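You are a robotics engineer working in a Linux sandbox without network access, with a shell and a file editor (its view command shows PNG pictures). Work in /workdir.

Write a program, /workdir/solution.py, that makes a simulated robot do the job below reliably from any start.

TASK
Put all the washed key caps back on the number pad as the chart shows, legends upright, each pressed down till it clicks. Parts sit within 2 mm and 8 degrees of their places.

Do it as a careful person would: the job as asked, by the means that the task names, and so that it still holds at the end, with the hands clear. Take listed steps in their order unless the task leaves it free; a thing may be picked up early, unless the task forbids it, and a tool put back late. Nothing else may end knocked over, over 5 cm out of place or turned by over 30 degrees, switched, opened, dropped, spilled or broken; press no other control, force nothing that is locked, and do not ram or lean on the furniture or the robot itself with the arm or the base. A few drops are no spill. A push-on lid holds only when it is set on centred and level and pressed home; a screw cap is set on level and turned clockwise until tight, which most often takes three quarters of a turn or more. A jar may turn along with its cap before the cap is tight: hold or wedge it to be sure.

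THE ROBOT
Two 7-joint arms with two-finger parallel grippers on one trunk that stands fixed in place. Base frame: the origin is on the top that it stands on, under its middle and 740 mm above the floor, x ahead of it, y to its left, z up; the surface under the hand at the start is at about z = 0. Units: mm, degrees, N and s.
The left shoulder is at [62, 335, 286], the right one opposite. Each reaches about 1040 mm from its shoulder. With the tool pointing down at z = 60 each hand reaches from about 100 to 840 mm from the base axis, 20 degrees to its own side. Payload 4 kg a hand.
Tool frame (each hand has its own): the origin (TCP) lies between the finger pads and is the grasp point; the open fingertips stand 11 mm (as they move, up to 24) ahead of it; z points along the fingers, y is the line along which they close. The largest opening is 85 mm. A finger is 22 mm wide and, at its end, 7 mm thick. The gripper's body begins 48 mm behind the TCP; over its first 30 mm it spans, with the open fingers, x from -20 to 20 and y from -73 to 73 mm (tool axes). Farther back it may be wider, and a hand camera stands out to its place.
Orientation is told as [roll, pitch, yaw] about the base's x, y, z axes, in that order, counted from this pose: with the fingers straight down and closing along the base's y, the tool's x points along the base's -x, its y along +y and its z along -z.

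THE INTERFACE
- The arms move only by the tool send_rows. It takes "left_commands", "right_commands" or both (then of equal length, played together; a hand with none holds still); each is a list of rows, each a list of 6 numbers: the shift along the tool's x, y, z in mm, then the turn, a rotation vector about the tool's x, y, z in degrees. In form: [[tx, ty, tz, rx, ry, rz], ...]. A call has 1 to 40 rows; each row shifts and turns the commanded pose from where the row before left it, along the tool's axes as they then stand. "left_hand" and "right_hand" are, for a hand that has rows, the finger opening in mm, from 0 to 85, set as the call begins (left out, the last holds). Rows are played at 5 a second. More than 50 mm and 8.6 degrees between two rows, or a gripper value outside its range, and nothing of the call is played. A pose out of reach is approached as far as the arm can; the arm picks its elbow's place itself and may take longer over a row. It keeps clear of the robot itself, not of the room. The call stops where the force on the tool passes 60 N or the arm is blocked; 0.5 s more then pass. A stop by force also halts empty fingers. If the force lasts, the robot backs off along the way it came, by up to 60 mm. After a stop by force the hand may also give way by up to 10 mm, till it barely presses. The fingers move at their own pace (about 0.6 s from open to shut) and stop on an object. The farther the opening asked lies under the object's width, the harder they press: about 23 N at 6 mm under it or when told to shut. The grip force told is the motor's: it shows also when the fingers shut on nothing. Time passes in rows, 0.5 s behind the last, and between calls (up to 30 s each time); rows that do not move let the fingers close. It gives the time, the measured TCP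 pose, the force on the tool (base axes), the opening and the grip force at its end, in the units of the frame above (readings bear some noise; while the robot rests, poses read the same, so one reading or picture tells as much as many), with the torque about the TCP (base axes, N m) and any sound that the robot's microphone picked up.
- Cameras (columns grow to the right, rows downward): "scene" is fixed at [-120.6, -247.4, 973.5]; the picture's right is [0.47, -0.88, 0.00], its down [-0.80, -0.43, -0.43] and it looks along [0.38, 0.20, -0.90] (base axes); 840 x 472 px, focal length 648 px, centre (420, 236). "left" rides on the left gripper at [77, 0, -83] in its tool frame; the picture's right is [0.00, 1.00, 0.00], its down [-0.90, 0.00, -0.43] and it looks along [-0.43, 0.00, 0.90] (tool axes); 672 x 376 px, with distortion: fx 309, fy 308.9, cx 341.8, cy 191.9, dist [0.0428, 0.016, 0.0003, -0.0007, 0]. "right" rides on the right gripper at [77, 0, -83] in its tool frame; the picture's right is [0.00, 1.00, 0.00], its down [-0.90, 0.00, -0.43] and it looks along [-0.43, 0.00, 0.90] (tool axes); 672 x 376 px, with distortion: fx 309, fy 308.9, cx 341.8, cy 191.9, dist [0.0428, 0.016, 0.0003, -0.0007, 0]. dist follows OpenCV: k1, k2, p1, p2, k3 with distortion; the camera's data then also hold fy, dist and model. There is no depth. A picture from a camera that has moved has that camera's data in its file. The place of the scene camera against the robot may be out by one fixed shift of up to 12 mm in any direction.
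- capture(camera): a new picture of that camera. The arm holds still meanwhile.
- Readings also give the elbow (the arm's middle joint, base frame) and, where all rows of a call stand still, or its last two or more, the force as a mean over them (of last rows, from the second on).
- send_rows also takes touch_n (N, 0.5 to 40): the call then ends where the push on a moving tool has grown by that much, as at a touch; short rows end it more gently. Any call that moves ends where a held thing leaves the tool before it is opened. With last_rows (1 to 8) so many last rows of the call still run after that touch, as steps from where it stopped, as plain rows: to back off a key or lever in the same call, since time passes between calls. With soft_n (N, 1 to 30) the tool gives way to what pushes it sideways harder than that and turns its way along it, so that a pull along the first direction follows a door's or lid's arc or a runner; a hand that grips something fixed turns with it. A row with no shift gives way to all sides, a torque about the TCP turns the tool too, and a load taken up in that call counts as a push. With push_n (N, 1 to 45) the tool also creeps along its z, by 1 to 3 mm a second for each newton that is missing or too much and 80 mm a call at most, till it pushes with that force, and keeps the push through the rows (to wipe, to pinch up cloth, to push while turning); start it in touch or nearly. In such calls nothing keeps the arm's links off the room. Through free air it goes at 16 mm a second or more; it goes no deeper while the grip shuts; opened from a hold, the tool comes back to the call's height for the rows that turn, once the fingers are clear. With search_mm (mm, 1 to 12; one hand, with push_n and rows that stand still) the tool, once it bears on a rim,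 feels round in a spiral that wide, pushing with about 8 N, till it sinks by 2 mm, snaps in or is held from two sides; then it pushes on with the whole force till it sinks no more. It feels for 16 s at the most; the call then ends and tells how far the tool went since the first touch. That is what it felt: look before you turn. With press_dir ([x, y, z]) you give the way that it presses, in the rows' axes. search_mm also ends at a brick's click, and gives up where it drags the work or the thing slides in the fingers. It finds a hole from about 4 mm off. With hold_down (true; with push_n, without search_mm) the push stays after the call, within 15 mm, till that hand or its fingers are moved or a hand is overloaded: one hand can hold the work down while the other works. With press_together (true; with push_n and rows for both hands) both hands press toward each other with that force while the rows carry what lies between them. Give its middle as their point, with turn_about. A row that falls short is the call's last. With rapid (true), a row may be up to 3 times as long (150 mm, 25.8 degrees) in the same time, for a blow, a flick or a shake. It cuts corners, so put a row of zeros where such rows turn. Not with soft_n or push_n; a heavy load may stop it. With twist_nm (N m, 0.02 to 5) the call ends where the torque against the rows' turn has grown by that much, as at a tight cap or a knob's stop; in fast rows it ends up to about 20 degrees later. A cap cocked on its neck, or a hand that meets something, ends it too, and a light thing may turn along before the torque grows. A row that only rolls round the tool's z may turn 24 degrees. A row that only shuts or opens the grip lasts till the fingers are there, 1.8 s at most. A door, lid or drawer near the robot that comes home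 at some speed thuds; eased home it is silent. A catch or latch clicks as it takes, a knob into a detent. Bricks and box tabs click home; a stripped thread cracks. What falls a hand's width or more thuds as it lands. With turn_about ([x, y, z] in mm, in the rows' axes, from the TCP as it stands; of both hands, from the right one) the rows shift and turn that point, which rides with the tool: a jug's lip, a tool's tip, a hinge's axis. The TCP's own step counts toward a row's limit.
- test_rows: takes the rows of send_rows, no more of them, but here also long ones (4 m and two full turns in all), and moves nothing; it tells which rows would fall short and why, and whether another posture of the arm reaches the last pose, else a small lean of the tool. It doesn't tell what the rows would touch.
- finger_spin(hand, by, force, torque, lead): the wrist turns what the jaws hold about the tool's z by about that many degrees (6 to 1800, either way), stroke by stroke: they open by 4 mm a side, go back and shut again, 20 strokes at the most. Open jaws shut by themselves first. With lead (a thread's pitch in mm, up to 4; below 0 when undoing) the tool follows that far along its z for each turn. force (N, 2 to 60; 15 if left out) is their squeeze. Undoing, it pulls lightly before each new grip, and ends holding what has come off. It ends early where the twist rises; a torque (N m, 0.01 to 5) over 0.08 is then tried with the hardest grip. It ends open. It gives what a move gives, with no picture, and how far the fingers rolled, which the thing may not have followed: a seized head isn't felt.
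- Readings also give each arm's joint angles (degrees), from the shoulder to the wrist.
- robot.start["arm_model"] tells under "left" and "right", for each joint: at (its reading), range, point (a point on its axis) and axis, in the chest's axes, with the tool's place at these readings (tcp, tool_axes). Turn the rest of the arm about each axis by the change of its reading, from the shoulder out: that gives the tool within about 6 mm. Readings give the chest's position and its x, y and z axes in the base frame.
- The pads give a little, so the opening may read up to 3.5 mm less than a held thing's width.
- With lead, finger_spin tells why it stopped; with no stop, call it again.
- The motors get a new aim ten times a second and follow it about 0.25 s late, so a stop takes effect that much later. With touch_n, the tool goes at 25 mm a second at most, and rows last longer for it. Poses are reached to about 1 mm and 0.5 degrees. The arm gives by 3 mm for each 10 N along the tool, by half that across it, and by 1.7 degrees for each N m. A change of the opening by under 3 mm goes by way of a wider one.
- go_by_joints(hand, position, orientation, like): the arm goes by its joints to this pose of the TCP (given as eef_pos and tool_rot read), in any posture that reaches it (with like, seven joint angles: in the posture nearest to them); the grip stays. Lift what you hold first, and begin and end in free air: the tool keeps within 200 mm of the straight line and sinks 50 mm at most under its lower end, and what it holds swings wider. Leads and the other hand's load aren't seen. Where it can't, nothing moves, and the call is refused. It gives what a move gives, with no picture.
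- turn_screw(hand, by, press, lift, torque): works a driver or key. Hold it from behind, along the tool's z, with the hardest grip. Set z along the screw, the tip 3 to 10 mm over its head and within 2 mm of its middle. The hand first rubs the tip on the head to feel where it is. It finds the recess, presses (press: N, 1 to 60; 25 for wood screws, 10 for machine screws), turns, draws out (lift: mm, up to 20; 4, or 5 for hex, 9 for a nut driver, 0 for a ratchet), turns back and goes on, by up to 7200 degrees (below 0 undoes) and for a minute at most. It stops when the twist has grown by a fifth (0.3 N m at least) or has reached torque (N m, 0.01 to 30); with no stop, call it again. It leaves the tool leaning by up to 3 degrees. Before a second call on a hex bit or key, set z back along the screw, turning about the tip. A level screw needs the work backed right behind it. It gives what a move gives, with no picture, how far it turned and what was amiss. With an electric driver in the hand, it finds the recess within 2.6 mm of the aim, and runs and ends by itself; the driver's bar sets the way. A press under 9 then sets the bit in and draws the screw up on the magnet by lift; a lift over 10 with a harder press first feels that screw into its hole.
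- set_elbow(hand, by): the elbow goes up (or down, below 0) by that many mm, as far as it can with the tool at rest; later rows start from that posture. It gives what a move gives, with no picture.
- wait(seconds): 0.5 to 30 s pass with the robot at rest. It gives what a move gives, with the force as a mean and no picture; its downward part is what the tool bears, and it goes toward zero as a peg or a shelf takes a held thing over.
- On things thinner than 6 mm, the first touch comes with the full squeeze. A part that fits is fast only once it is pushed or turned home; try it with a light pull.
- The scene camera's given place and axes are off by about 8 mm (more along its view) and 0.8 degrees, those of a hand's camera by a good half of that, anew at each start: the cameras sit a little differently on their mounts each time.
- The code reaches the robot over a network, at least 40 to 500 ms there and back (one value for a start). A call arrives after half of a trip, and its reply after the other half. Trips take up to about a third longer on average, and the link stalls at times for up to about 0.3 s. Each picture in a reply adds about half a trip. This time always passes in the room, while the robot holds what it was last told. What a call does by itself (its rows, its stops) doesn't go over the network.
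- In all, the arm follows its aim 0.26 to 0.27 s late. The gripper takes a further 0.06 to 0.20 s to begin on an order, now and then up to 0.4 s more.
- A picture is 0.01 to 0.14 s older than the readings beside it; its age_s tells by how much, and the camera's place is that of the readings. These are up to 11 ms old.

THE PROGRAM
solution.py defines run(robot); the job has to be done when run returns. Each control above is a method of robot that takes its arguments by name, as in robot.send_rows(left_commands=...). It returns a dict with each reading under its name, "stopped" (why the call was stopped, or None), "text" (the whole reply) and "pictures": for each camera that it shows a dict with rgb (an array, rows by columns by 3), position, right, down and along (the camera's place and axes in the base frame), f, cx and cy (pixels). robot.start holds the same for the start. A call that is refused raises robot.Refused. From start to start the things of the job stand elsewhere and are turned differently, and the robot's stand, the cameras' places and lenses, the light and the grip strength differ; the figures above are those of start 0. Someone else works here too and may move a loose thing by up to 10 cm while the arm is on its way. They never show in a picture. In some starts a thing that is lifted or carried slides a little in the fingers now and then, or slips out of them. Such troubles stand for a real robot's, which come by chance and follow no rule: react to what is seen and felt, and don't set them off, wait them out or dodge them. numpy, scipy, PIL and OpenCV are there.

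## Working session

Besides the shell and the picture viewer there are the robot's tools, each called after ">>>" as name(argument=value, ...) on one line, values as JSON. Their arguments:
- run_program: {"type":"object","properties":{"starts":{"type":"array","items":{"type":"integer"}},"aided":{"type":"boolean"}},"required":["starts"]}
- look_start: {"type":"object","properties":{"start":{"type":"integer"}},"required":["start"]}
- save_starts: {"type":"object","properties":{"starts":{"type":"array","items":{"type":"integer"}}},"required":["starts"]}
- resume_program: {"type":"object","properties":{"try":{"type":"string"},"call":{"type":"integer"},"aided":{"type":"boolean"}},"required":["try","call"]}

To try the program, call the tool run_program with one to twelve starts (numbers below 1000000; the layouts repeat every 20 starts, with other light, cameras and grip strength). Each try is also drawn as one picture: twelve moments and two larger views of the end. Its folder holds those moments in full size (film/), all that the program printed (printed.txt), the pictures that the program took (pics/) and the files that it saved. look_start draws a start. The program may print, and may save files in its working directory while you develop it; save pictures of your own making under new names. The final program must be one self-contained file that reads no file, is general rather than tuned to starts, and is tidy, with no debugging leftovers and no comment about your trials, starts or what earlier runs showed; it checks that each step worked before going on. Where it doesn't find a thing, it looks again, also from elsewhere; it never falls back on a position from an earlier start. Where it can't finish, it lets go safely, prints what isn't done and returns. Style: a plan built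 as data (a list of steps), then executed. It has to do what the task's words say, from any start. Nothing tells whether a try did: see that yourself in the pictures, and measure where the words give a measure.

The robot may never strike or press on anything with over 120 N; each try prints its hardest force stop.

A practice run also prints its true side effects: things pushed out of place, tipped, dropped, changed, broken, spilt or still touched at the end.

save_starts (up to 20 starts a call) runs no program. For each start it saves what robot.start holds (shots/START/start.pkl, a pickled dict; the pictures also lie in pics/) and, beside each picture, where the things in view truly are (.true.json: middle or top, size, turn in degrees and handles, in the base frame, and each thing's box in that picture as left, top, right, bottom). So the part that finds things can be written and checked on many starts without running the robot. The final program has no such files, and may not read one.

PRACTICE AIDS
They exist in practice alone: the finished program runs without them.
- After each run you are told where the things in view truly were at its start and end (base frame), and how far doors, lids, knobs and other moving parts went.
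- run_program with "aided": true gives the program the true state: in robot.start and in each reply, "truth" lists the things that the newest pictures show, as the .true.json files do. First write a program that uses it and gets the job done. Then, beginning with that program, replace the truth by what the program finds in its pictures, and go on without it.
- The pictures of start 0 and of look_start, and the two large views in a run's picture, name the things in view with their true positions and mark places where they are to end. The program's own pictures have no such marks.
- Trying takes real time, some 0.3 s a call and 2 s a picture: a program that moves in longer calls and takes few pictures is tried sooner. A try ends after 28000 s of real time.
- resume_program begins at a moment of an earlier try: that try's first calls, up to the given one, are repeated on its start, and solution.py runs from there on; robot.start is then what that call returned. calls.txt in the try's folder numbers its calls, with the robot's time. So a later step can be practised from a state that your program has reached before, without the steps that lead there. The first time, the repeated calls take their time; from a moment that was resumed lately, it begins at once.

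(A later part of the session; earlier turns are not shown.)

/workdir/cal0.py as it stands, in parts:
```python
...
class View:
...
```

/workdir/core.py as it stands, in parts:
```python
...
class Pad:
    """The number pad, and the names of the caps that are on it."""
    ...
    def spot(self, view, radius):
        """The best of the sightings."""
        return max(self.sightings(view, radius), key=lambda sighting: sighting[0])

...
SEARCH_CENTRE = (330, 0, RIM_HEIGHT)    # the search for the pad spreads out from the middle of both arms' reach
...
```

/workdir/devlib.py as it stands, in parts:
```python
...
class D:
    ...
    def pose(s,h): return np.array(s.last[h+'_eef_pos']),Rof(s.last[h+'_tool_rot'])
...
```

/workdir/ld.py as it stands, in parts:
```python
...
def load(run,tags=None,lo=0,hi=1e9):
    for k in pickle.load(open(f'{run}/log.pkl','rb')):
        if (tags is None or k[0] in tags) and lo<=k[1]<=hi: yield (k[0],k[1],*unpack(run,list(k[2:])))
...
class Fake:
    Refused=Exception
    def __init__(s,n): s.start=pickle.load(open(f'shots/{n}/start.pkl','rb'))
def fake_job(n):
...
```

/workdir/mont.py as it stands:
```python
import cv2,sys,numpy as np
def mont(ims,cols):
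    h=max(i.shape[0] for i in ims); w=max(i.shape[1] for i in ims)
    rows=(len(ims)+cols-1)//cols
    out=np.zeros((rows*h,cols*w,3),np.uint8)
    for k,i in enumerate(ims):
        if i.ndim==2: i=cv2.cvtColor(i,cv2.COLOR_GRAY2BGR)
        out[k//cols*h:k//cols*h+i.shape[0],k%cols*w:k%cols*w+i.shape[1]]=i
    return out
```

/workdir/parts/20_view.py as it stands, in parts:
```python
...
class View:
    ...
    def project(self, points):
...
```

```bash
cd /workdir; grep -n -E 'track False| spot ' runs/026_start310/log.txt | tail -n +40 | cut -c1-200 | tail -30; grep ' survey ' runs/026_start310/log.txt | cut -c1-1800; cat parts/60_arm.py parts/50_table.py
```

```text
98:[340]  spot 35 0.33 [296.4 -63.4  15.4  -0.   -0.  -90. ] 1.0s
99:[345]  spot 35 0.48 [302.4 -57.4  15.4  -0.   -0.  -90. ] 1.0s
100:[348]  spot 35 0.32 [302.4 -64.4  15.4  -0.   -0.  -90. ] 1.0s
101:[351]  spot 35 0.26 [305.4 -72.4  15.4   0.    0.  180. ] 0.9s
102:[354]  spot 35 0.33 [311.4 -48.4  15.4   0.    0.    0. ] 1.0s
103:[357]  spot 35 0.14 [311.4 -90.4  15.4   0.    0.  180. ] 0.9s
104:[360]  spot 35 0.19 [304.4 -72.4  15.4   0.    0.  180. ] 0.9s
105:[364]  spot 35 0.21 [310.4 -49.4  15.4   0.    0.   -3. ] 0.9s
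106:[366]  spot 35 0.13 [312.4 -94.4  15.4   0.    0.   24. ] 0.8s
107:[369]  spot 35 0.19 [301.4 -72.4  15.4   0.    0.  177. ] 0.9s
108:[372]  spot 35 0.18 [307.4 -51.4  15.4   0.    0.   -3. ] 0.8s
1065:[1905]  spot 30 0.42 [306.7 -57.4  15.4  -0.   -0.  -90. ] 1.4s
1126:[2010]  spot 30 0.42 [311.5 -58.1  15.4  -0.   -0.  -90. ] 1.4s
1500:[2666]  spot 30 0.48 [317.1 -58.5  15.4   0.    0.  -87. ] 1.6s
1570:[2775]  spot 30 0.47 [320.9 -58.3  15.4   0.    0.  -87. ] 1.4s
1640:[2877]  spot 30 0.46 [330.2 -55.4  15.4   0.    0.  -87. ] 1.5s
1711:[2981]  spot 30 0.45 [333.  -56.3  15.4   0.    0.  -87. ] 1.4s
1953:[3444]  spot 30 0.5 [338.4 -53.4  15.4   0.    0.  -84. ] 1.4s
2080:[3690]  spot 30 0.48 [342.7 -54.2  15.4   0.    0.  -84. ] 1.4s
2208:[3866]  spot 30 0.48 [351.2 -52.3  15.4   0.    0.  -81. ] 1.4s
2223:[3878]  spot 30 0.46 [353.4 -51.9  15.4   0.    0.  -81. ] 1.4s
2293:[3970]  spot 30 0.48 [358.  -51.8  15.4   0.    0.  -81. ] 1.5s
2362:[4063]  spot 30 0.46 [361.3 -50.6  15.4   0.    0.  -81. ] 1.7s
2895:[5091]  spot 30 0.48 [363.7 -49.8  15.4   0.    0.  -81. ] 1.6s
3139:[5626]  spot 30 0.46 [368.3 -47.4  15.4   0.    0.  -81. ] 1.3s
3199:[5740]  spot 30 0.31 [380.  -64.4  15.4   0.    0.  -78. ] 1.4s
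3200:[5741]  track False [0. 0. 0. 0. 0. 0.] 0/11 ['3', 'Del', 'Back', '8', '6', '-', '9', 'Enter', '*', '+', '/'] 2.1s
3203:[5746]  spot 70 0.4 [376.  -45.4  15.4   0.    0.  -78. ] 2.0s
3221:[5763]  spot 30 0.47 [382.4 -43.4  15.4   0.    0.  -78. ] 1.4s
3286:[5862]  spot 30 0.44 [387.2 -41.6  15.4   0.    0.  -78. ] 1.4s
[386] STEP survey #54
[495]  survey 2 18 [(342, 220, 1.0), (238, 214, 1.0), (500, 170, 1.0), (190, 154, 1.0), (144, 148, 1.0), (148, 120, 1.0), (408, 100, 0.96), (182, 30, 1.0), (268, 0, 1.0), (398, -8, 1.0), (112, -46, 1.0), (162, -58, 1.0), (108, -76, 1.0), (212, -106, 1.0), (412, -178, 1.0), (168, -218, 1.0), (88, -224, 1.0), (402, -300, 1.0), (312, -330, 1.0), (388, -346, 1.0), (294, -464, 0.96)] 11.5s
[1785] STEP survey #726
[1838]  survey 2 19 [(416, -8, 1.0), (412, -26, 1.0), (422, -416, 1.0), (54, -462, 0.75), (136, -460, 0.75), (168, -500, 0.75), (332, 272, 0.62), (118, -464, 0.71), (286, -464, 1.0), (484, -294, 0.71), (482, 240, 0.58), (350, 274, 0.62), (436, 122, 0.75), (276, 252, 0.71), (530, 182, 0.71), (404, 244, 0.58), (278, 542, 0.58), (164, 272, 0.5), (352, 524, 0.62), (182, 248, 0.62), (356, -30, 1.0), (356, -50, 1.0), (356, -69, 1.0), (357, -88, 1.0)] 12.7s
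[2539] STEP survey #1163
[2597]  survey 2 16 [(200, -44, 1.0), (378, 166, 1.0), (194, 256, 0.5), (128, -498, 0.5), (226, -532, 0.58), (282, -474, 1.0), (-30, -486, 0.54), (360, 284, 0.5), (334, 522, 0.67), (54, -462, 0.79), (406, 244, 0.58), (134, -462, 0.79), (336, 266, 0.67), (164, -502, 0.83), (118, -464, 0.75), (472, 244, 0.58), (294, -470, 1.0), (180, 246, 0.67), (534, 184, 0.67), (442, 124, 0.71), (278, 254, 0.67), (274, 542, 0.58), (350, 524, 0.67), (365, -27, 1.0), (366, -46, 1.0), (366, -65, 1.0), (367, -84, 1.0)] 15.2s
[3594] STEP survey #1770
[3663]  survey 2 16 [(270, -208, 1.0), (318, 498, 0.5), (408, 548, 0.5), (152, 518, 0.5), (490, -270, 0.54), (600, -292, 0.58), (318, 274, 0.67), (170, 326, 0.75), (318, 296, 0.5), (578, -294, 0.54), (666, -276, 0.58), (528, 206, 0.54), (346, -546, 0.5), (278, 528, 0.62), (24, -288, 0.62), (128, -498, 0.5), (-30, -488, 0.58), (168, -502, 0.96), (274, 242, 0.71), (338, 526, 0.71), (486, -296, 0.75), (626, 128, 0.17), (212, 534, 0.25), (478, -74, 0.25), (50, -496, 0.17), (354, -594, 0.33), (180, 534, 0.25), (562, 198, 0.21), (296, -536, 0.38), (54, -462, 0.79), (98, -506, 0.29), (134, -462, 0.79), (8, -486, 0.25), (594, 194, 0.29), (180, 272, 0.46), (238, 528, 0.25), (488, -174, 0.29), (476, 248, 0.62), (356, 310, 0.38), (296, -466, 1.0), (320, 484, 0.42), (532, 178, 0.71), (118, -464, 0.75), (234, 348, 0.21), (180, 244, 0.71), (76, -510, 0.21), (482, 544, 0.17), (404, 250, 0.54), (358, 494, 0.46), (612, -268, 0.33), (232, -650, 0.33), (492, -256, 0.33), (538, 458, 0.38), (316, 318, 0.46), (-28, -510, 0.42), (344, -738, 0.25), (486, -214, 0.33), (538, 326, 0.38), (440, 124, 0.71), (228, -550, 0.42), (389, -20, 1.0), (391, -39, 1.0), (393, -58, 1.0), (395, -77, 1.0)] 17.8s
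[5413] STEP survey #2742
[5492]  survey 2 20 [(170, 416, 0.92), (284, 110, 1.0), (222, -488, 1.0), (570, 140, 0.5), (550, 138, 0.5), (518, 134, 0.5), (308, -512, 0.62), (346, 510, 0.62), (518, 164, 0.75), (532, 148, 0.5), (162, 248, 0.79), (558, 178, 0.5), (224, -694, 0.5), (358, -530, 0.67), (234, -514, 0.62), (202, 384, 0.5), (198, 248, 0.58), (272, 528, 0.58), (318, 498, 0.5), (318, 282, 0.62), (528, 204, 0.58), (352, 270, 0.71), (26, -290, 0.62), (552, 124, 0.33), (572, 126, 0.33), (174, 502, 0.17), (126, -498, 0.5), (222, 258, 0.42), (178, 520, 0.17), (570, 166, 0.29), (174, 256, 0.83), (598, 122, 0.25), (492, 116, 0.33), (166, -502, 0.88), (586, 144, 0.38), (594, 158, 0.33), (234, -718, 0.29), (592, 182, 0.42), (472, 248, 0.58), (-28, -488, 0.54), (596, -268, 0.33), (554, 482, 0.21), (224, -626, 0.46), (234, -540, 0.5), (348, -720, 0.46), (278, 254, 0.67), (336, 262, 0.67), (224, -594, 0.42), (486, -288, 0.71), (266, -530, 0.38), (278, 454, 0.42), (328, -532, 0.42), (476, -66, 0.25), (50, -496, 0.21), (54, -464, 0.79), (8, -486, 0.25), (96, -508, 0.29), (136, -464, 0.75), (488, -178, 0.29), (320, 312, 0.38), (406, 244, 0.58), (356, 308, 0.38), (318, 484, 0.42), (118, -466, 0.75), (76, -510, 0.21), (356, 484, 0.46), (242, -644, 0.21), (294, -470, 1.0), (538, 322, 0.38), (538, 458, 0.38), (288, -534, 0.33), (484, -206, 0.42), (-28, -510, 0.42), (350, -556, 0.42), (414, -12, 1.0), (417, -30, 1.0), (420, -49, 1.0), (423, -68, 1.0)] 16.5s


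# ---------------------------------------------------------------- the arms

class Kinematics:
    """An arm's joint angles for a tool pose, with the elbow as high as it goes."""

    def __init__(self, model, chest):
        points, axes = np.array(model["point"]), np.array(model["axis"])
        tool = pose(np.array(model["tool_axes"]).T, model["tcp"])
        for i, reading in enumerate(model["at"]):
            back = turn(unit(axes[i]), -reading)
            back = pose(back, points[i] - back @ points[i])
            points[i + 1:], axes[i + 1:] = apply(back, points[i + 1:]), axes[i + 1:] @ back[:3, :3].T
            tool = back @ tool
        self.signs = np.sign(axes.sum(1))
        self.shoulder = np.array([*points[0, :2], points[1, 2]]) + chest
        self.outward = np.sign(self.shoulder[1])
        self.upper, self.fore, self.hand = np.diff([*points[[1, 3, 5], 2], tool[2, 3]])
        self.tool_at_zero = tool[:3, :3]

    def solve(self, tools):
        """Joint angles, and the margin in degrees to an awkward posture."""
        wrist = tools[:, :3, 3] - self.hand * tools[:, :3, 2]
        line = wrist - self.shoulder
        span = np.linalg.norm(line, axis=1)
        a, b = self.upper, self.fore
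        cos_bend = (span ** 2 - a * a - b * b) / (2 * a * b)
        bend = np.degrees(np.arccos(np.clip(cos_bend, -1, 1)))
        lead = np.degrees(np.arccos(np.clip((span ** 2 + a * a - b * b) / (2 * a * span), -1, 1)))
        heading = np.degrees(np.arctan2(line[:, 1], line[:, 0]))
        lean = angle_between(line, Z) - lead
        forearm = turn(Z, heading) @ turn(Y, lean + bend)
        rest = forearm.transpose(0, 2, 1) @ tools[:, :3, :3] @ self.tool_at_zero.T
        roll = np.degrees(np.arctan2(rest[:, 1, 2], rest[:, 0, 2]))
        nod = angle_between(rest[:, :, 2], Z)
        spin = np.degrees(np.arctan2(rest[:, 2, 1], -rest[:, 2, 0]))
        joints = np.column_stack([heading, lean, 0 * lean, bend, roll, nod, spin]) * self.signs
        margin = np.min([143.5 - bend, bend - 15, lean, nod - 6, 112 - nod, 125 - np.abs(roll),
                         168 - np.abs(spin), 130 - np.abs(heading - 20 * self.outward)], 0)
        return joints, margin

    def place(self, joints):
        """Tool poses, elbows and wrists for rows of joint angles."""
        turns = [turn(axis, angles) for axis, angles in zip((Z, Y, Z, Y, Z, Y, Z), (joints * self.signs).T)]
        frames = list(itertools.accumulate(turns, np.matmul))
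        elbow = self.shoulder + self.upper * frames[1][:, :, 2]
        wrist = elbow + self.fore * frames[3][:, :, 2]
        return pose(frames[6] @ self.tool_at_zero, wrist + self.hand * frames[6][:, :, 2]), elbow, wrist


def tip_ahead(gap):
    """How far the fingertips stand ahead of the TCP."""
    return np.interp(gap, (0, 16, 30, 50, 85), (24.0, 24.2, 23.6, 21.1, 11.0))


def finger_points(gap):
    """Points on the last 30 mm of both fingers, in the tool's frame."""
    ends = grid(np.linspace(-11, 11, 7), (0, 3.5, 7), (0,))
    sides = grid((-11, -4, 4, 11), (0, 7), (-5, -10, -16, -23, -30))
    backs = grid((-8, 0, 8), (13,), (-8, -16, -26))
    one = np.vstack([ends, sides, backs]) + [0, gap / 2, tip_ahead(gap)]
    return np.vstack([one, one * [1, -1, 1]])


def finger_pads(gap):
    """The corners of both finger pads, and of the strips that they dent, in the tool's frame."""
    one = grid((-11, 11), (gap / 2 - 0.6, gap / 2 + 8), (0, tip_ahead(gap)))
    return np.array([one, one * [1, -1, 1]])


def finger_hulls(gap):
    """The corners of two hulls that hold the fingers, in the tool's frame."""
    half = gap / 2
    one = np.vstack([grid((-12, 12), (half - 0.5, half + 9), (tip_ahead(gap) + 1,)),
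                     grid((-20, 20), (max(half - 12, 0), half + 38), (-32,))])
    return np.array([one, one * [1, -1, 1]])


def hand_balls(gap):
    """Balls (x, y, z, radius) that hold the knuckles, the camera and the wrist, in the tool's frame."""
    half = gap / 2
    knuckles = [(0, half + 10, -22, 17), (0, half + 20, -32, 17), (0, min(half + 32, 58), -50, 19),
                (0, min(half + 42, 58), -70, 19), (0, 20, -75, 24)]
    body = [(0, 0, -125, 46), (-42, 0, -105, 24), (82, 0, -103, 24), (55, 0, -120, 14),
            (55, 22, -165, 32), (55, -22, -165, 32), (0, 0, -180, 48), (0, 0, -240, 50), (0, 0, -310, 58)]
    return np.vstack([knuckles, np.multiply(knuckles, [1, -1, 1, 1]), body]).astype(float)


def between(a, b, step=40.0):
    """Tool poses on the straight way from a (left out) to b, one for each row of a move."""
    way = untwist(inverse(a) @ b)
    count = int(max(np.linalg.norm(way[:3]) / step, np.linalg.norm(way[3:]) / 7.5)) + 1
    return a @ twist(np.linspace(0, way, count + 1)[1:])


class Arm:
    """One arm with its gripper and camera."""

    def __init__(self, robot, side):
        self.robot, self.side, self.reading = robot, side, robot.start
        self.kinematics = Kinematics(robot.start["arm_model"][side], robot.start["chest position"])
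        self.outward = self.kinematics.outward
        self.level = 0.0                # how much too high the tool's place reads
        self.correction, self.glow = np.eye(4), 0.0
        self.calibrated, self.tries = False, 0
        self.aim, self.opening = self.tool, round(self.gap)
        self.load = None                # the held cap, in the tool's frame
        self.up = Z                     # the direction in which the hand rises and, reversed, sinks
        self.trail = deque(maxlen=16)   # the poses from which it last swung
        self.mounts = [untwist(inverse(self.tool) @ View(robot.start["pictures"][side]).given)]
        self.note_spine()

    def read(self, name):
        return np.array(self.reading[f"{self.side}_{name}"], float)

    @property
    def tool(self):
        spin = Rotation.from_euler("xyz", self.read("tool_rot"), degrees=True).as_matrix()
        return pose(spin @ TOOL_DOWN, self.read("eef_pos") - self.level * Z)

    @property
    def mount(self):
        """The camera's pose in the tool's frame."""
        return twist(np.median(self.mounts, 0)) @ self.correction

    @property
    def gap(self):
        return float(self.read("finger_gap"))

    @property
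    def joints(self):
        return self.read("joint angles")

    @property
    def holding(self):
        return self.opening == 0 and self.gap > 2.5

    @property
    def clicked(self):
        return any(sound in str(self.reading.get("heard")) for sound in ("click", "snap"))

    @property
    def tip_height(self):
        return self.tool[2, 3] - tip_ahead(self.gap)

    def joint_ways(self, tools):
        """How far each joint has to turn for each of the poses."""
        return np.abs(self.kinematics.solve(tools)[0] - self.joints)

    def note_spine(self):
        """Notes points along the links and the hand, where the arm waits while the other works."""
        wrist = self.aim[:3, 3] - self.kinematics.hand * self.aim[:3, 2]
        joints = [self.kinematics.shoulder, self.read("elbow"), wrist, self.aim[:3, 3]]
        self.spine = np.vstack([np.linspace(a, b, 6) for a, b in itertools.pairwise(joints)])

    def set_level(self, error):
        self.level += error
        self.aim = shifted(self.aim, -error * Z)

    def look(self):
        """A picture from the hand's camera, with the fingers and what they hold covered."""
        picture = self.robot.capture(camera=self.side)["pictures"][self.side]
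        position = np.subtract(picture["position"], self.level * Z)
        view = View({**picture, "position": position}, self.correction, self.glow)
        self.mounts.append(untwist(inverse(self.tool) @ view.given))
        held = [self.load.moved(self.tool).corners(1.2)] if self.load else []
        return view.behind([*apply(self.tool, finger_hulls(self.gap)), *held])

    def follow(self, tools, opening=None, **options):
        """Sends the tool through the poses; tells whether it got to the last one."""
        if opening is not None:
            self.opening = options[f"{self.side}_hand"] = float(opening)
        for first in range(0, len(tools), 40):
            part = np.array(tools[first:first + 40])
            rows = untwist(inverse(np.concatenate([[self.aim], part[:-1]])) @ part)
            self.reading = self.robot.send_rows(**{f"{self.side}_commands": rows.tolist()}, **options)
            if self.reading["stopped"] or "out of reach" in self.reading["text"]:
                self.aim = self.tool
                return False
            self.aim = part[-1]
        return True

    def move(self, *tools, **options):
        """Goes straight to each of the poses in turn."""
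        way = [between(a, b) for a, b in itertools.pairwise([self.aim, *tools])]
        if not self.follow(np.concatenate(way), **options):
            raise Trouble(f"the {self.side} arm stopped on its way ({self.reading['stopped']})")

    def over(self, tool):
        """How far the hand is above the pose."""
        return (self.tool[:3, 3] - tool[:3, 3]) @ self.up

    def rise(self, by, **options):
        self.move(shifted(self.aim, by * self.up), **options)

    def grip(self, opening):
        self.follow([self.aim] * 3, opening)

    def feel(self, way, force):
        """Follows the poses till the push has grown by the force; tells whether it touched something."""
        touched = not self.follow(way, touch_n=force)
        if touched:
            self.aim = shifted(way[-1], self.over(way[-1]) * self.up)
        return touched

    def sink(self, by, force, step):
        """Feels its way down by so much, in rows of that step."""
        return self.feel(between(self.aim, shifted(self.aim, -by * self.up), step), force)

    def lower(self, tool, last, step, force=3):
        """Feels its way straight down to the pose, slowly for the last mm; gives how far over it the tool stopped."""
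        top, near = (shifted(tool, height * self.up) for height in ((self.aim - tool)[:3, 3] @ self.up, last))
        touched = self.feel([*between(self.aim, top), *between(top, near, 5), *between(near, tool, step)], force)
        if not touched and self.over(tool) > 0.6:
            self.sink(self.over(tool) - 0.2, force, step)
        return self.over(tool)

    def raise_elbow(self):
        """Takes the posture that the plans assume, if the arm has left it."""
        if abs(self.joints[2]) > 25:
            self.reading = self.robot.set_elbow(hand=self.side, by=400)

    def swing(self, tool, halvings=3):
        """Goes by the joints to the pose, in the posture that the plans assume. A refused way is taken in parts."""
        self.trail.append(self.aim)
        self.up = Z
        joints = self.kinematics.solve(tool[None])[0][0]
        angles = Rotation.from_matrix(tool[:3, :3] @ TOOL_DOWN).as_euler("xyz", degrees=True)
        try:
            self.reading = self.robot.go_by_joints(hand=self.side, position=(tool[:3, 3] + self.level * Z).tolist(),
                                                   orientation=angles.tolist(), like=joints.tolist())
        except self.robot.Refused:
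            if halvings:
                self.swing(self.kinematics.place((self.joints + joints)[None] / 2)[0][0], halvings - 1)
                self.swing(tool, halvings - 1)
            else:
                self.move(tool)
            return
        self.aim = self.tool if self.reading["stopped"] else tool
        if self.reading["stopped"]:
            raise Trouble(f"the {self.side} arm stopped on its way ({self.reading['stopped']})")


# ---------------------------------------------------------------- the table

CELL = 2.0
ORIGIN = np.array([-60.0, -760.0])
CELLS = grid(range(380), range(700)).reshape(380, 700, 2) * CELL + ORIGIN
MAT_HEIGHT = 13.0


def at_height(cells, height):
    return np.concatenate([cells, np.full(cells.shape[:-1] + (1,), height)], -1)


def cell_values(plan, points):
    index = np.clip(np.rint((points[..., :2] - ORIGIN) / CELL), 0, np.subtract(plan.shape[:2], 1)).astype(int)
    return plan[index[..., 0], index[..., 1]]


def disc(radius):
    return cv2.getStructuringElement(cv2.MORPH_ELLIPSE, (2 * round(radius / CELL) + 1,) * 2)


def depth_inside(mask):
    return cv2.distanceTransform(np.uint8(mask), cv2.DIST_L2, 5) * CELL


def from_above(views, height, image_of, share, cells=CELLS):
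    """Lays a picture made from each view on the level plane at that height.

    Gives for each cell the value that this share of the views stay under, or NaN if none sees it.
    """
    points, layers = at_height(cells, height), []
    for view in views:
        layer = view.sample(points, np.float32(image_of(view)))
        layer[~view.overlooks(points)] = np.nan
        layers.append(layer)
    index = np.rint(np.maximum(np.isfinite(layers).sum(0) - 1, 0) * share).astype(int)
    return np.take_along_axis(np.sort(layers, 0), index[None], 0)[0]


def peaks(plan, radius, least):
    return (plan == cv2.dilate(plan, disc(radius))) & (plan > least)


def greenness(view):
    red, green, blue = cv2.split(cv2.GaussianBlur(view.rgb, None, 0.7) + 10)
    return np.log(green / np.maximum(red, 0.9 * blue))


def find_mats(views):
    """The green drying mats, and the places on them that lie farthest from holes and edges."""
    green = np.uint8(from_above(views, MAT_HEIGHT, greenness, 0.2) > 0.12)
    solid = cv2.morphologyEx(cv2.morphologyEx(green, cv2.MORPH_CLOSE, disc(8)), cv2.MORPH_OPEN, disc(22))
    count, labels = cv2.connectedComponents(solid)
    mats = []
    for label in range(1, count):
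        centre, size, angle = cv2.minAreaRect(np.float32(CELLS[labels == label]))
        half = np.array([size[0] + CELL, size[1] + CELL, MAT_HEIGHT]) / 2
        mats.append(Box(pose(turn(Z, angle), [*centre, MAT_HEIGHT / 2]), half))
    shade = from_above(views, MAT_HEIGHT, lambda view: view.gray / cv2.medianBlur(np.uint8(view.gray) | 1, 31), 0.3)
    room = cv2.GaussianBlur(depth_inside(green & solid & (shade > 0.62)), None, 1)
    return mats, at_height(CELLS[peaks(room, 16, 15)], MAT_HEIGHT)


def find_blobs(views, pad, cells=CELLS):
    """Places off the pad where the pictures show edges in more than one direction, as at a cap."""
    def cornerness(view):
        xx, xy, yy = view.slopes
        wanted = np.uint8((greenness(view) < 0.08) & (view.covered == 0))
        cv2.fillConvexPoly(wanted, view.outline(pad.corners()), 0)
        weight = cv2.erode(wanted, np.ones((3, 3))) * (xx + yy) / ((xx + yy) ** 2 + 0.045 ** 4)
        blur = 5 * view.focal[0] / max(view.eye[2] - 13, 130)
        xx, xy, yy = (cv2.GaussianBlur(part * weight, None, blur) for part in (xx, xy, yy))
        return (xx + yy) / 2 - np.hypot((xx - yy) / 2, xy)

    plan = cv2.GaussianBlur(np.nan_to_num(from_above(views, 13, cornerness, 0.6, cells)), None, 1)
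    found = peaks(plan, 10, 0.055)
    return at_height(cells[found], 13)[np.argsort(-plan[found])]


def find_floor(views, low_things):
    """The cells that bear the given low things, or the bare table round them: grained, but without edges."""
    def grain(view):
        tones = np.log(view.gray + 25)
        fine = cv2.GaussianBlur(tones, None, 1.0) - cv2.GaussianBlur(tones, None, 2.0)
        return cv2.GaussianBlur(np.abs(fine), None, 3)

    aside = np.min([thing.aside(at_height(CELLS, 0)) for thing in low_things], 0)
    ring = (aside > 15) & (aside < 60)
    edges = from_above(views, 0, lambda v: cv2.dilate(np.sqrt(v.slopes[0] + v.slopes[2]), np.ones((3, 3))), 0.6)
    grains = from_above(views, 0, grain, 0.5)
    glare = from_above(views, 0, lambda view: view.gray, 0.6) > 235
    bare = (edges < 0.018 + 1.2 * np.nanmedian(edges[ring])) & (glare | (grains > 0.4 * np.nanmedian(grains[ring])))
    _, labels = cv2.connectedComponents(cv2.morphologyEx(np.uint8(bare), cv2.MORPH_OPEN, disc(4)), connectivity=4)
    return np.isin(labels, labels[(aside < 20) & (labels > 0)]) | (aside < 14)


def without_specks(floor):
    """The floor with the gaps filled that caps and shadows leave in it."""
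    floor = cv2.morphologyEx(np.uint8(floor), cv2.MORPH_CLOSE, disc(6))
    _, gaps, sizes, _ = cv2.connectedComponentsWithStats(1 - floor, connectivity=4)
    return (floor > 0) | (sizes[gaps, cv2.CC_STAT_AREA] * CELL ** 2 < 6000)


def standing_free(floor, points):
    """For each point, the share of its surroundings that is floor."""
    ring = turn(Z, np.arange(0, 360, 15)) @ (30 * X)
    return cell_values(floor, points[..., None, :] + ring).mean(-1)
```

```bash
cd /workdir; ls -la mains; cat mains/resume*.py 2>/dev/null | head -60; ls shots/10 shots/10/pics; cat > t44.py <<'EOF'
from ld import *
import json
ims=[]
for n in range(20):
    s=pickle.load(open(f'shots/{n}/start.pkl','rb')); v=View(s['pictures']['scene']); im=np.uint8(v.rgb[...,::-1]).copy()
    for x,c in((600,(0,255,0)),(700,(0,0,255)),(800,(255,0,0))):
        a,b=np.int32(v.project(np.array([[x,-700,0],[x,900,0.]]))); cv2.line(im,tuple(map(int,a)),tuple(map(int,b)),c,1)
    cv2.putText(im,str(n),(4,40),0,1.3,(0,0,255),3); ims.append(cv2.resize(im,None,fx=.55,fy=.55,interpolation=cv2.INTER_AREA))
cv2.imwrite('v/a.png',mont(ims,4))
EOF
python3 t44.py
```

```text
total 52
drwxr-xr-x  2 agent agent 4096 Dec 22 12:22 .
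drwxr-xr-x 12 agent agent 4096 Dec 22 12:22 ..
-rw-r--r--  1 agent agent  997 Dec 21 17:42 collect.py
-rw-r--r--  1 agent agent 5898 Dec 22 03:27 dev.py
-rw-r--r--  1 agent agent  853 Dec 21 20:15 err.py
-rw-r--r--  1 agent agent 4282 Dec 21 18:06 exp1.py
-rw-r--r--  1 agent agent  230 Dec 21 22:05 exp2.py
-rw-r--r--  1 agent agent  821 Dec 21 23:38 exp3.py
-rw-r--r--  1 agent agent  664 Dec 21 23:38 exp4.py
-rw-r--r--  1 agent agent  530 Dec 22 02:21 exp5.py
-rw-r--r--  1 agent agent 2327 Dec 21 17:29 kin.py
shots/10:
pics
start.pkl

shots/10/pics:
000_left.json
000_left.png
000_left.true.json
000_right.json
000_right.png
000_right.true.json
000_scene.json
000_scene.png
000_scene.true.json
```

View /workdir/v/a.png

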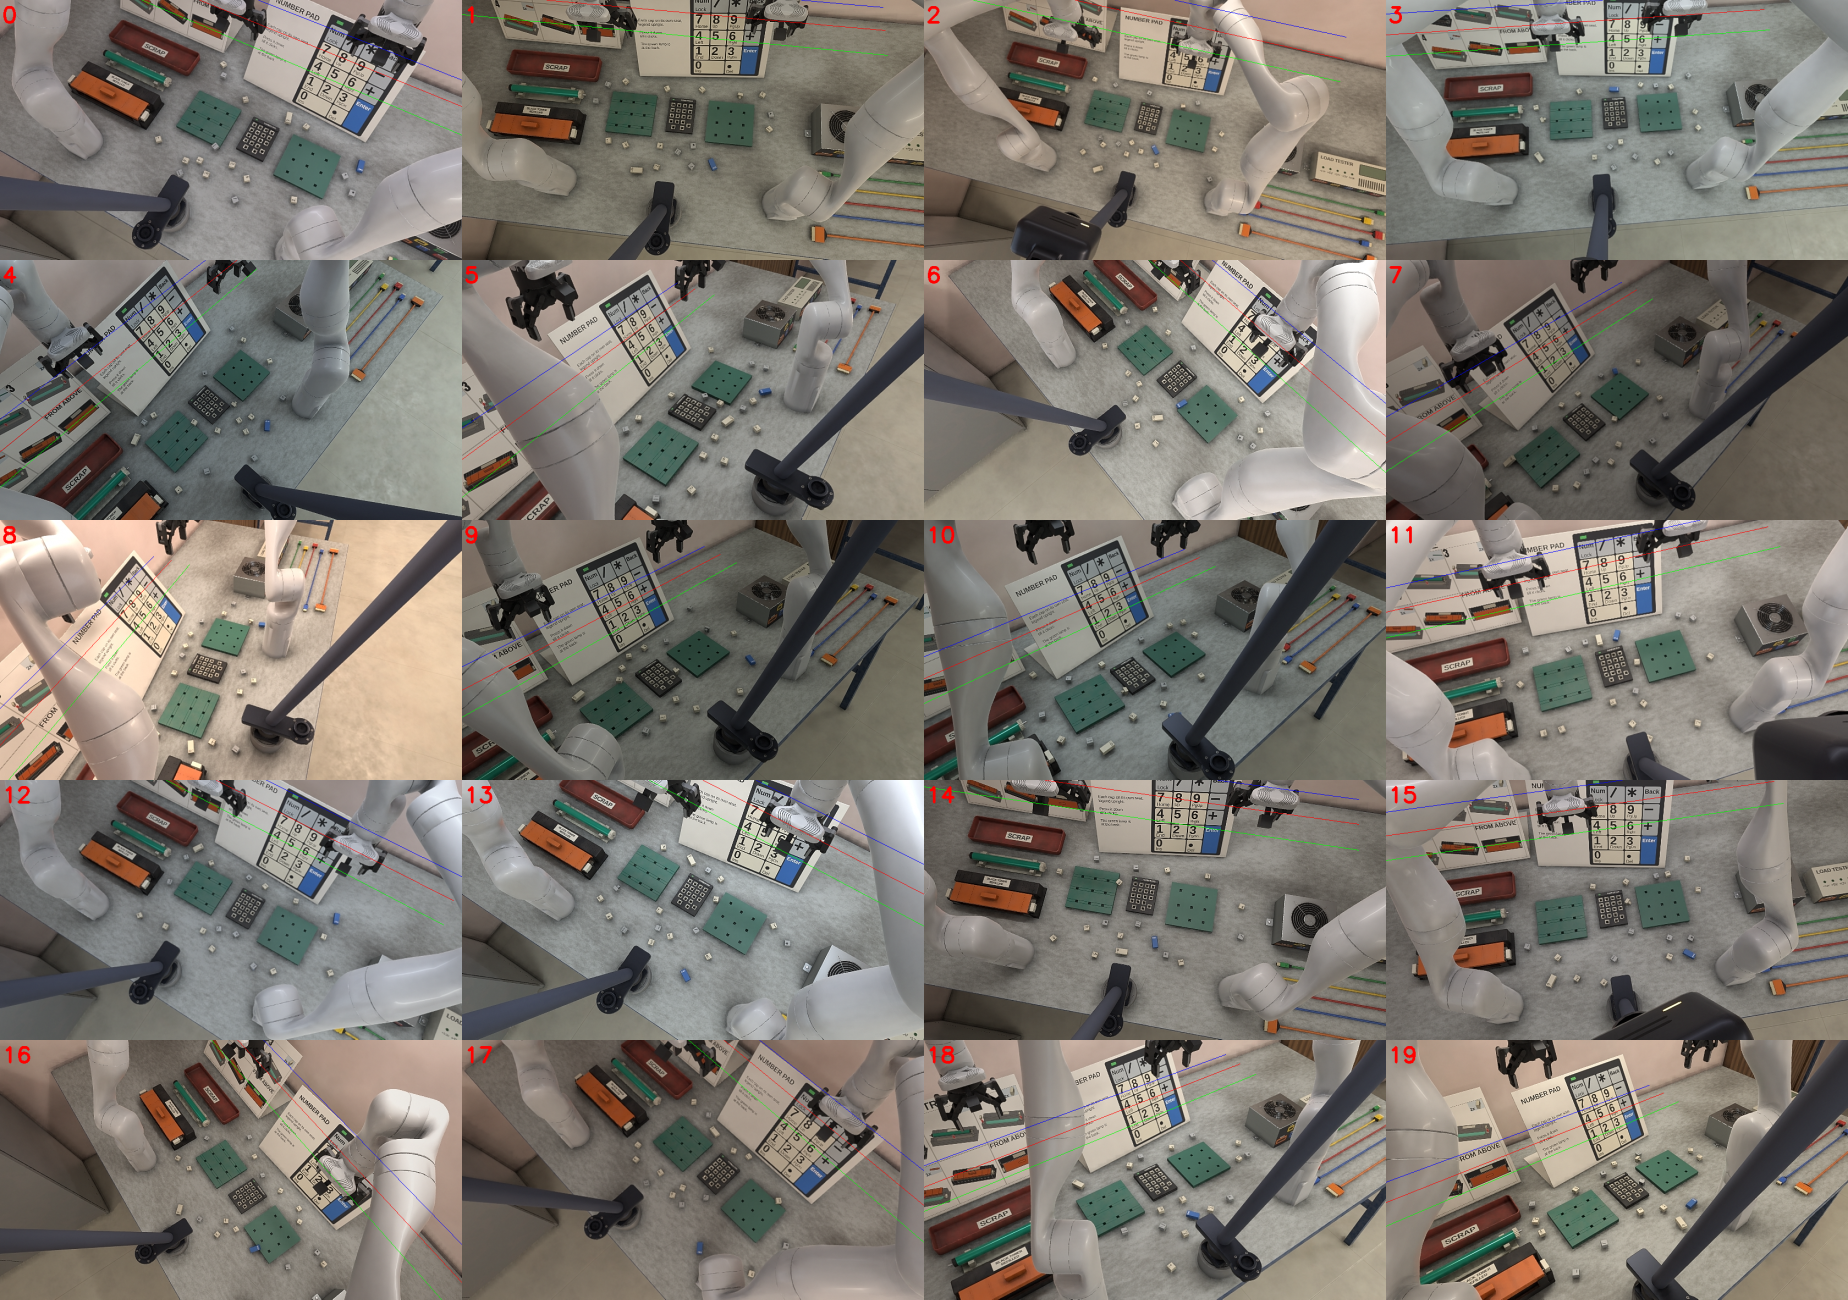

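```bash
cd /workdir; tail -n 30 mains/exp3.py mains/exp4.py mains/exp5.py; cat > t45.py <<'EOF'
from ld import *
import json
for n in range(20):
    s=pickle.load(open(f'shots/{n}/start.pkl','rb'))
    T=json.load(open(f'shots/{n}/pics/000_scene.true.json'))
    T=T if isinstance(T,list) else T.get('things',T)
    if n==0: print(T[0])
    P=np.array([t['middle'] for t in T if 'cap' in t['name']])
    v=View(s['pictures']['scene']); pad=Pad(pose(position=SEARCH_CENTRE)).spot(v,280)[1][:3,3]
    d=P-pad
    print(n,s['left_eef_pos'],s['right_eef_pos'],pad.round(),d.min(0)[:2].round(),d.max(0)[:2].round(),np.linalg.norm(d[:,:2],axis=1).max().round())
EOF
python3 t45.py; grep -E ' cal | level ' runs/026_start310/log.txt
```

```text
==> mains/exp3.py <==

_choose=Job.choose_grip; _done=[]
KINDS=[(rough_holds,True),(stem_holds,True),(slanting_holds,False),(rough_holds,False),(stem_holds,False)]
def choose(self,errand):
    if errand in _done: return _choose(self,errand)
    _done.append(errand)
    for k in range(len(KINDS)):
        kind=KINDS[(len(_done)+k)%len(KINDS)]
        G=list(find_grips(self.room,self.pad,errand.cap,*kind,self.clutter(errand),100))
        if not kind[1]: G=[g for g in G if lean_of(errand.cap.pose@g.hold)>35]
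        if kind[0] is rough_holds: G=[g for g in G if g.width>21.5]
        if G:
            g=min(G,key=lambda g:g.cost+self.reach_cost(g.arm,errand.cap.centre)); log('PRINT forced',kind[0].__name__,kind[1],round(g.width,1),'tilt',round(tilt_of(errand.cap.pose))); return g
    return _choose(self,errand)
Job.choose_grip=choose

==> mains/exp4.py <==

_insert=Job.insert; _dropped=[]; _rng=np.random.default_rng(5)
def insert(self,errand):
    arm=errand.grip.arm; name=errand.cap.name
    if name in _dropped or len(self.pad.seated)<3 or len(_dropped)>=9: return _insert(self,errand)
    _dropped.append(name)
    self.travel(arm,over_seat(self.pad,arm.load,SEAT_HOVER))
    c=arm.load.moved(arm.tool).centre
    goal=self.pad.centre+[*_rng.uniform(-30,30,2),0]; 
    T=shifted(arm.aim,[*(goal-c)[:2],_rng.uniform(-6,3)])
    arm.move(T); log('PRINT dropping',name,arm.load.moved(arm.tool).centre)
    arm.grip(30); arm.opening=30
    raise Trouble('dropped on purpose')
insert.__name__='insert'
Job.insert=insert

==> mains/exp5.py <==

import os
_choose=Job.choose_grip; _n=[0]
def choose_grip(self,errand):
    cap=errand.cap
    if os.getcwd().endswith(('start0','start1')) and errand.looks==1 and _n[0]<7 and 20<tilt_of(cap.pose)<150:
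        G=list(find_grips(self.room,self.pad,cap,pinching_holds,True,self.clutter(errand),100))
        if G:
            _n[0]+=1; g=min(G,key=lambda g:g.cost+self.reach_cost(g.arm,cap.centre)); log('PRINT pinch',round(tilt_of(cap.pose)),round(g.width,1)); return g
    return _choose(self,errand)
Job.choose_grip=choose_grip
{'name': 'lock key cap', 'centre': [105.0, 36.0, 9.0], 'size': [18.0, 18.0, 18.0], 'yaw': 56.0, 'tilt': 0, 'foot_top_z': [0.0, 18.0], 'box': [320, 308, 335, 322]}
[81]  level left 0.5
[229]  cal 8 [300.47 -59.37  15.4   -0.    -0.   -90.07] [ 2.97 -2.04  2.8   0.1  -0.04  0.06] 0.6
[273]  level right 0.72
[386]  cal 8 [300.2  -60.71  15.4    0.     0.   -89.96] [ 2.15 -1.71 -5.95  0.29  0.11 -0.36] 0.4Traceback (most recent call last):
  File "/workdir/t45.py", line 8, in <module>
    P=np.array([t['middle'] for t in T if 'cap' in t['name']])
                ~^^^^^^^^^^
KeyError: 'middle'
```

```bash
cd /workdir; sed -i "s/t\['middle'\]/t['centre']/" t45.py; python3 t45.py
```

```text
{'name': 'lock key cap', 'centre': [105.0, 36.0, 9.0], 'size': [18.0, 18.0, 18.0], 'yaw': 56.0, 'tilt': 0, 'foot_top_z': [0.0, 18.0], 'box': [320, 308, 335, 322]}
0 [457.7, 42.4, 240.1] [457.5, -293.7, 329.8] [ 292. -115.   15.] [-187. -293.] [195. 221.] 298.0
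1 [425.5, 174.1, 262.6] [485.2, -244.9, 242.9] [295. -18.  15.] [-166. -279.] [111. 293.] 295.0
2 [397.8, 231.6, 339.5] [443.3, -122.6, 330.4] [267.  -1.  15.] [-150. -295.] [144. 235.] 315.0
3 [451.3, 88.2, 250.9] [409.6, -209.4, 345.2] [287. -48.  15.] [-180. -302.] [143. 269.] 331.0
4 [536.2, 88.5, 283.1] [461.2, -379.1, 259.0] [ 310. -111.   15.] [-238. -280.] [141. 191.] 313.0
5 [537.3, 81.7, 331.9] [438.8, -320.7, 263.1] [292. -85.  15.] [-176. -317.] [128. 251.] 329.0
6 [433.6, 152.8, 258.0] [420.8, -186.0, 320.3] [310.   4.  15.] [-219. -350.] [134. 276.] 350.0
7 [423.8, 179.0, 288.3] [483.5, -248.7, 329.9] [307. -14.  15.] [-212. -316.] [ 99. 253.] 320.0
8 [541.4, -45.7, 297.5] [414.3, -352.3, 335.6] [ 256. -164.   15.] [-185. -332.] [118. 272.] 333.0
9 [493.1, 228.8, 241.9] [491.9, -230.5, 258.3] [319.  -8.  15.] [-221. -311.] [158. 209.] 338.0
10 [543.3, 12.4, 332.3] [436.3, -324.2, 278.4] [306. -38.  15.] [-195. -309.] [187. 253.] 320.0
11 [423.0, 180.6, 312.6] [426.0, -173.2, 320.1] [305.   2.  15.] [-235. -302.] [121. 266.] 314.0
12 [455.8, 62.5, 255.2] [452.3, -301.7, 280.0] [ 304. -119.   15.] [-199. -318.] [118. 294.] 355.0
13 [367.5, 80.4, 341.7] [418.5, -190.3, 344.5] [305. -24.  15.] [-223. -310.] [ 95. 252.] 310.0
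14 [416.5, 195.1, 298.5] [472.1, -269.6, 292.8] [316.  -1.  15.] [-222. -331.] [ 88. 271.] 343.0
15 [454.4, 70.4, 267.0] [558.6, -382.3, 246.3] [296. -29.  15.] [-216. -264.] [144. 288.] 297.0
16 [478.9, 256.6, 330.0] [428.5, -167.2, 337.4] [286.  -4.  15.] [-173. -345.] [164. 274.] 357.0
17 [367.2, 82.1, 339.2] [467.8, -276.5, 331.0] [292. -94.  15.] [-199. -318.] [141. 231.] 332.0
18 [525.9, 367.6, 263.3] [364.1, -93.9, 343.7] [314.   8.  15.] [-210. -346.] [103. 260.] 346.0
19 [543.1, -24.8, 312.7] [436.5, -556.3, 264.0] [ 298. -162.   15.] [-183. -292.] [120. 278.] 299.0
```

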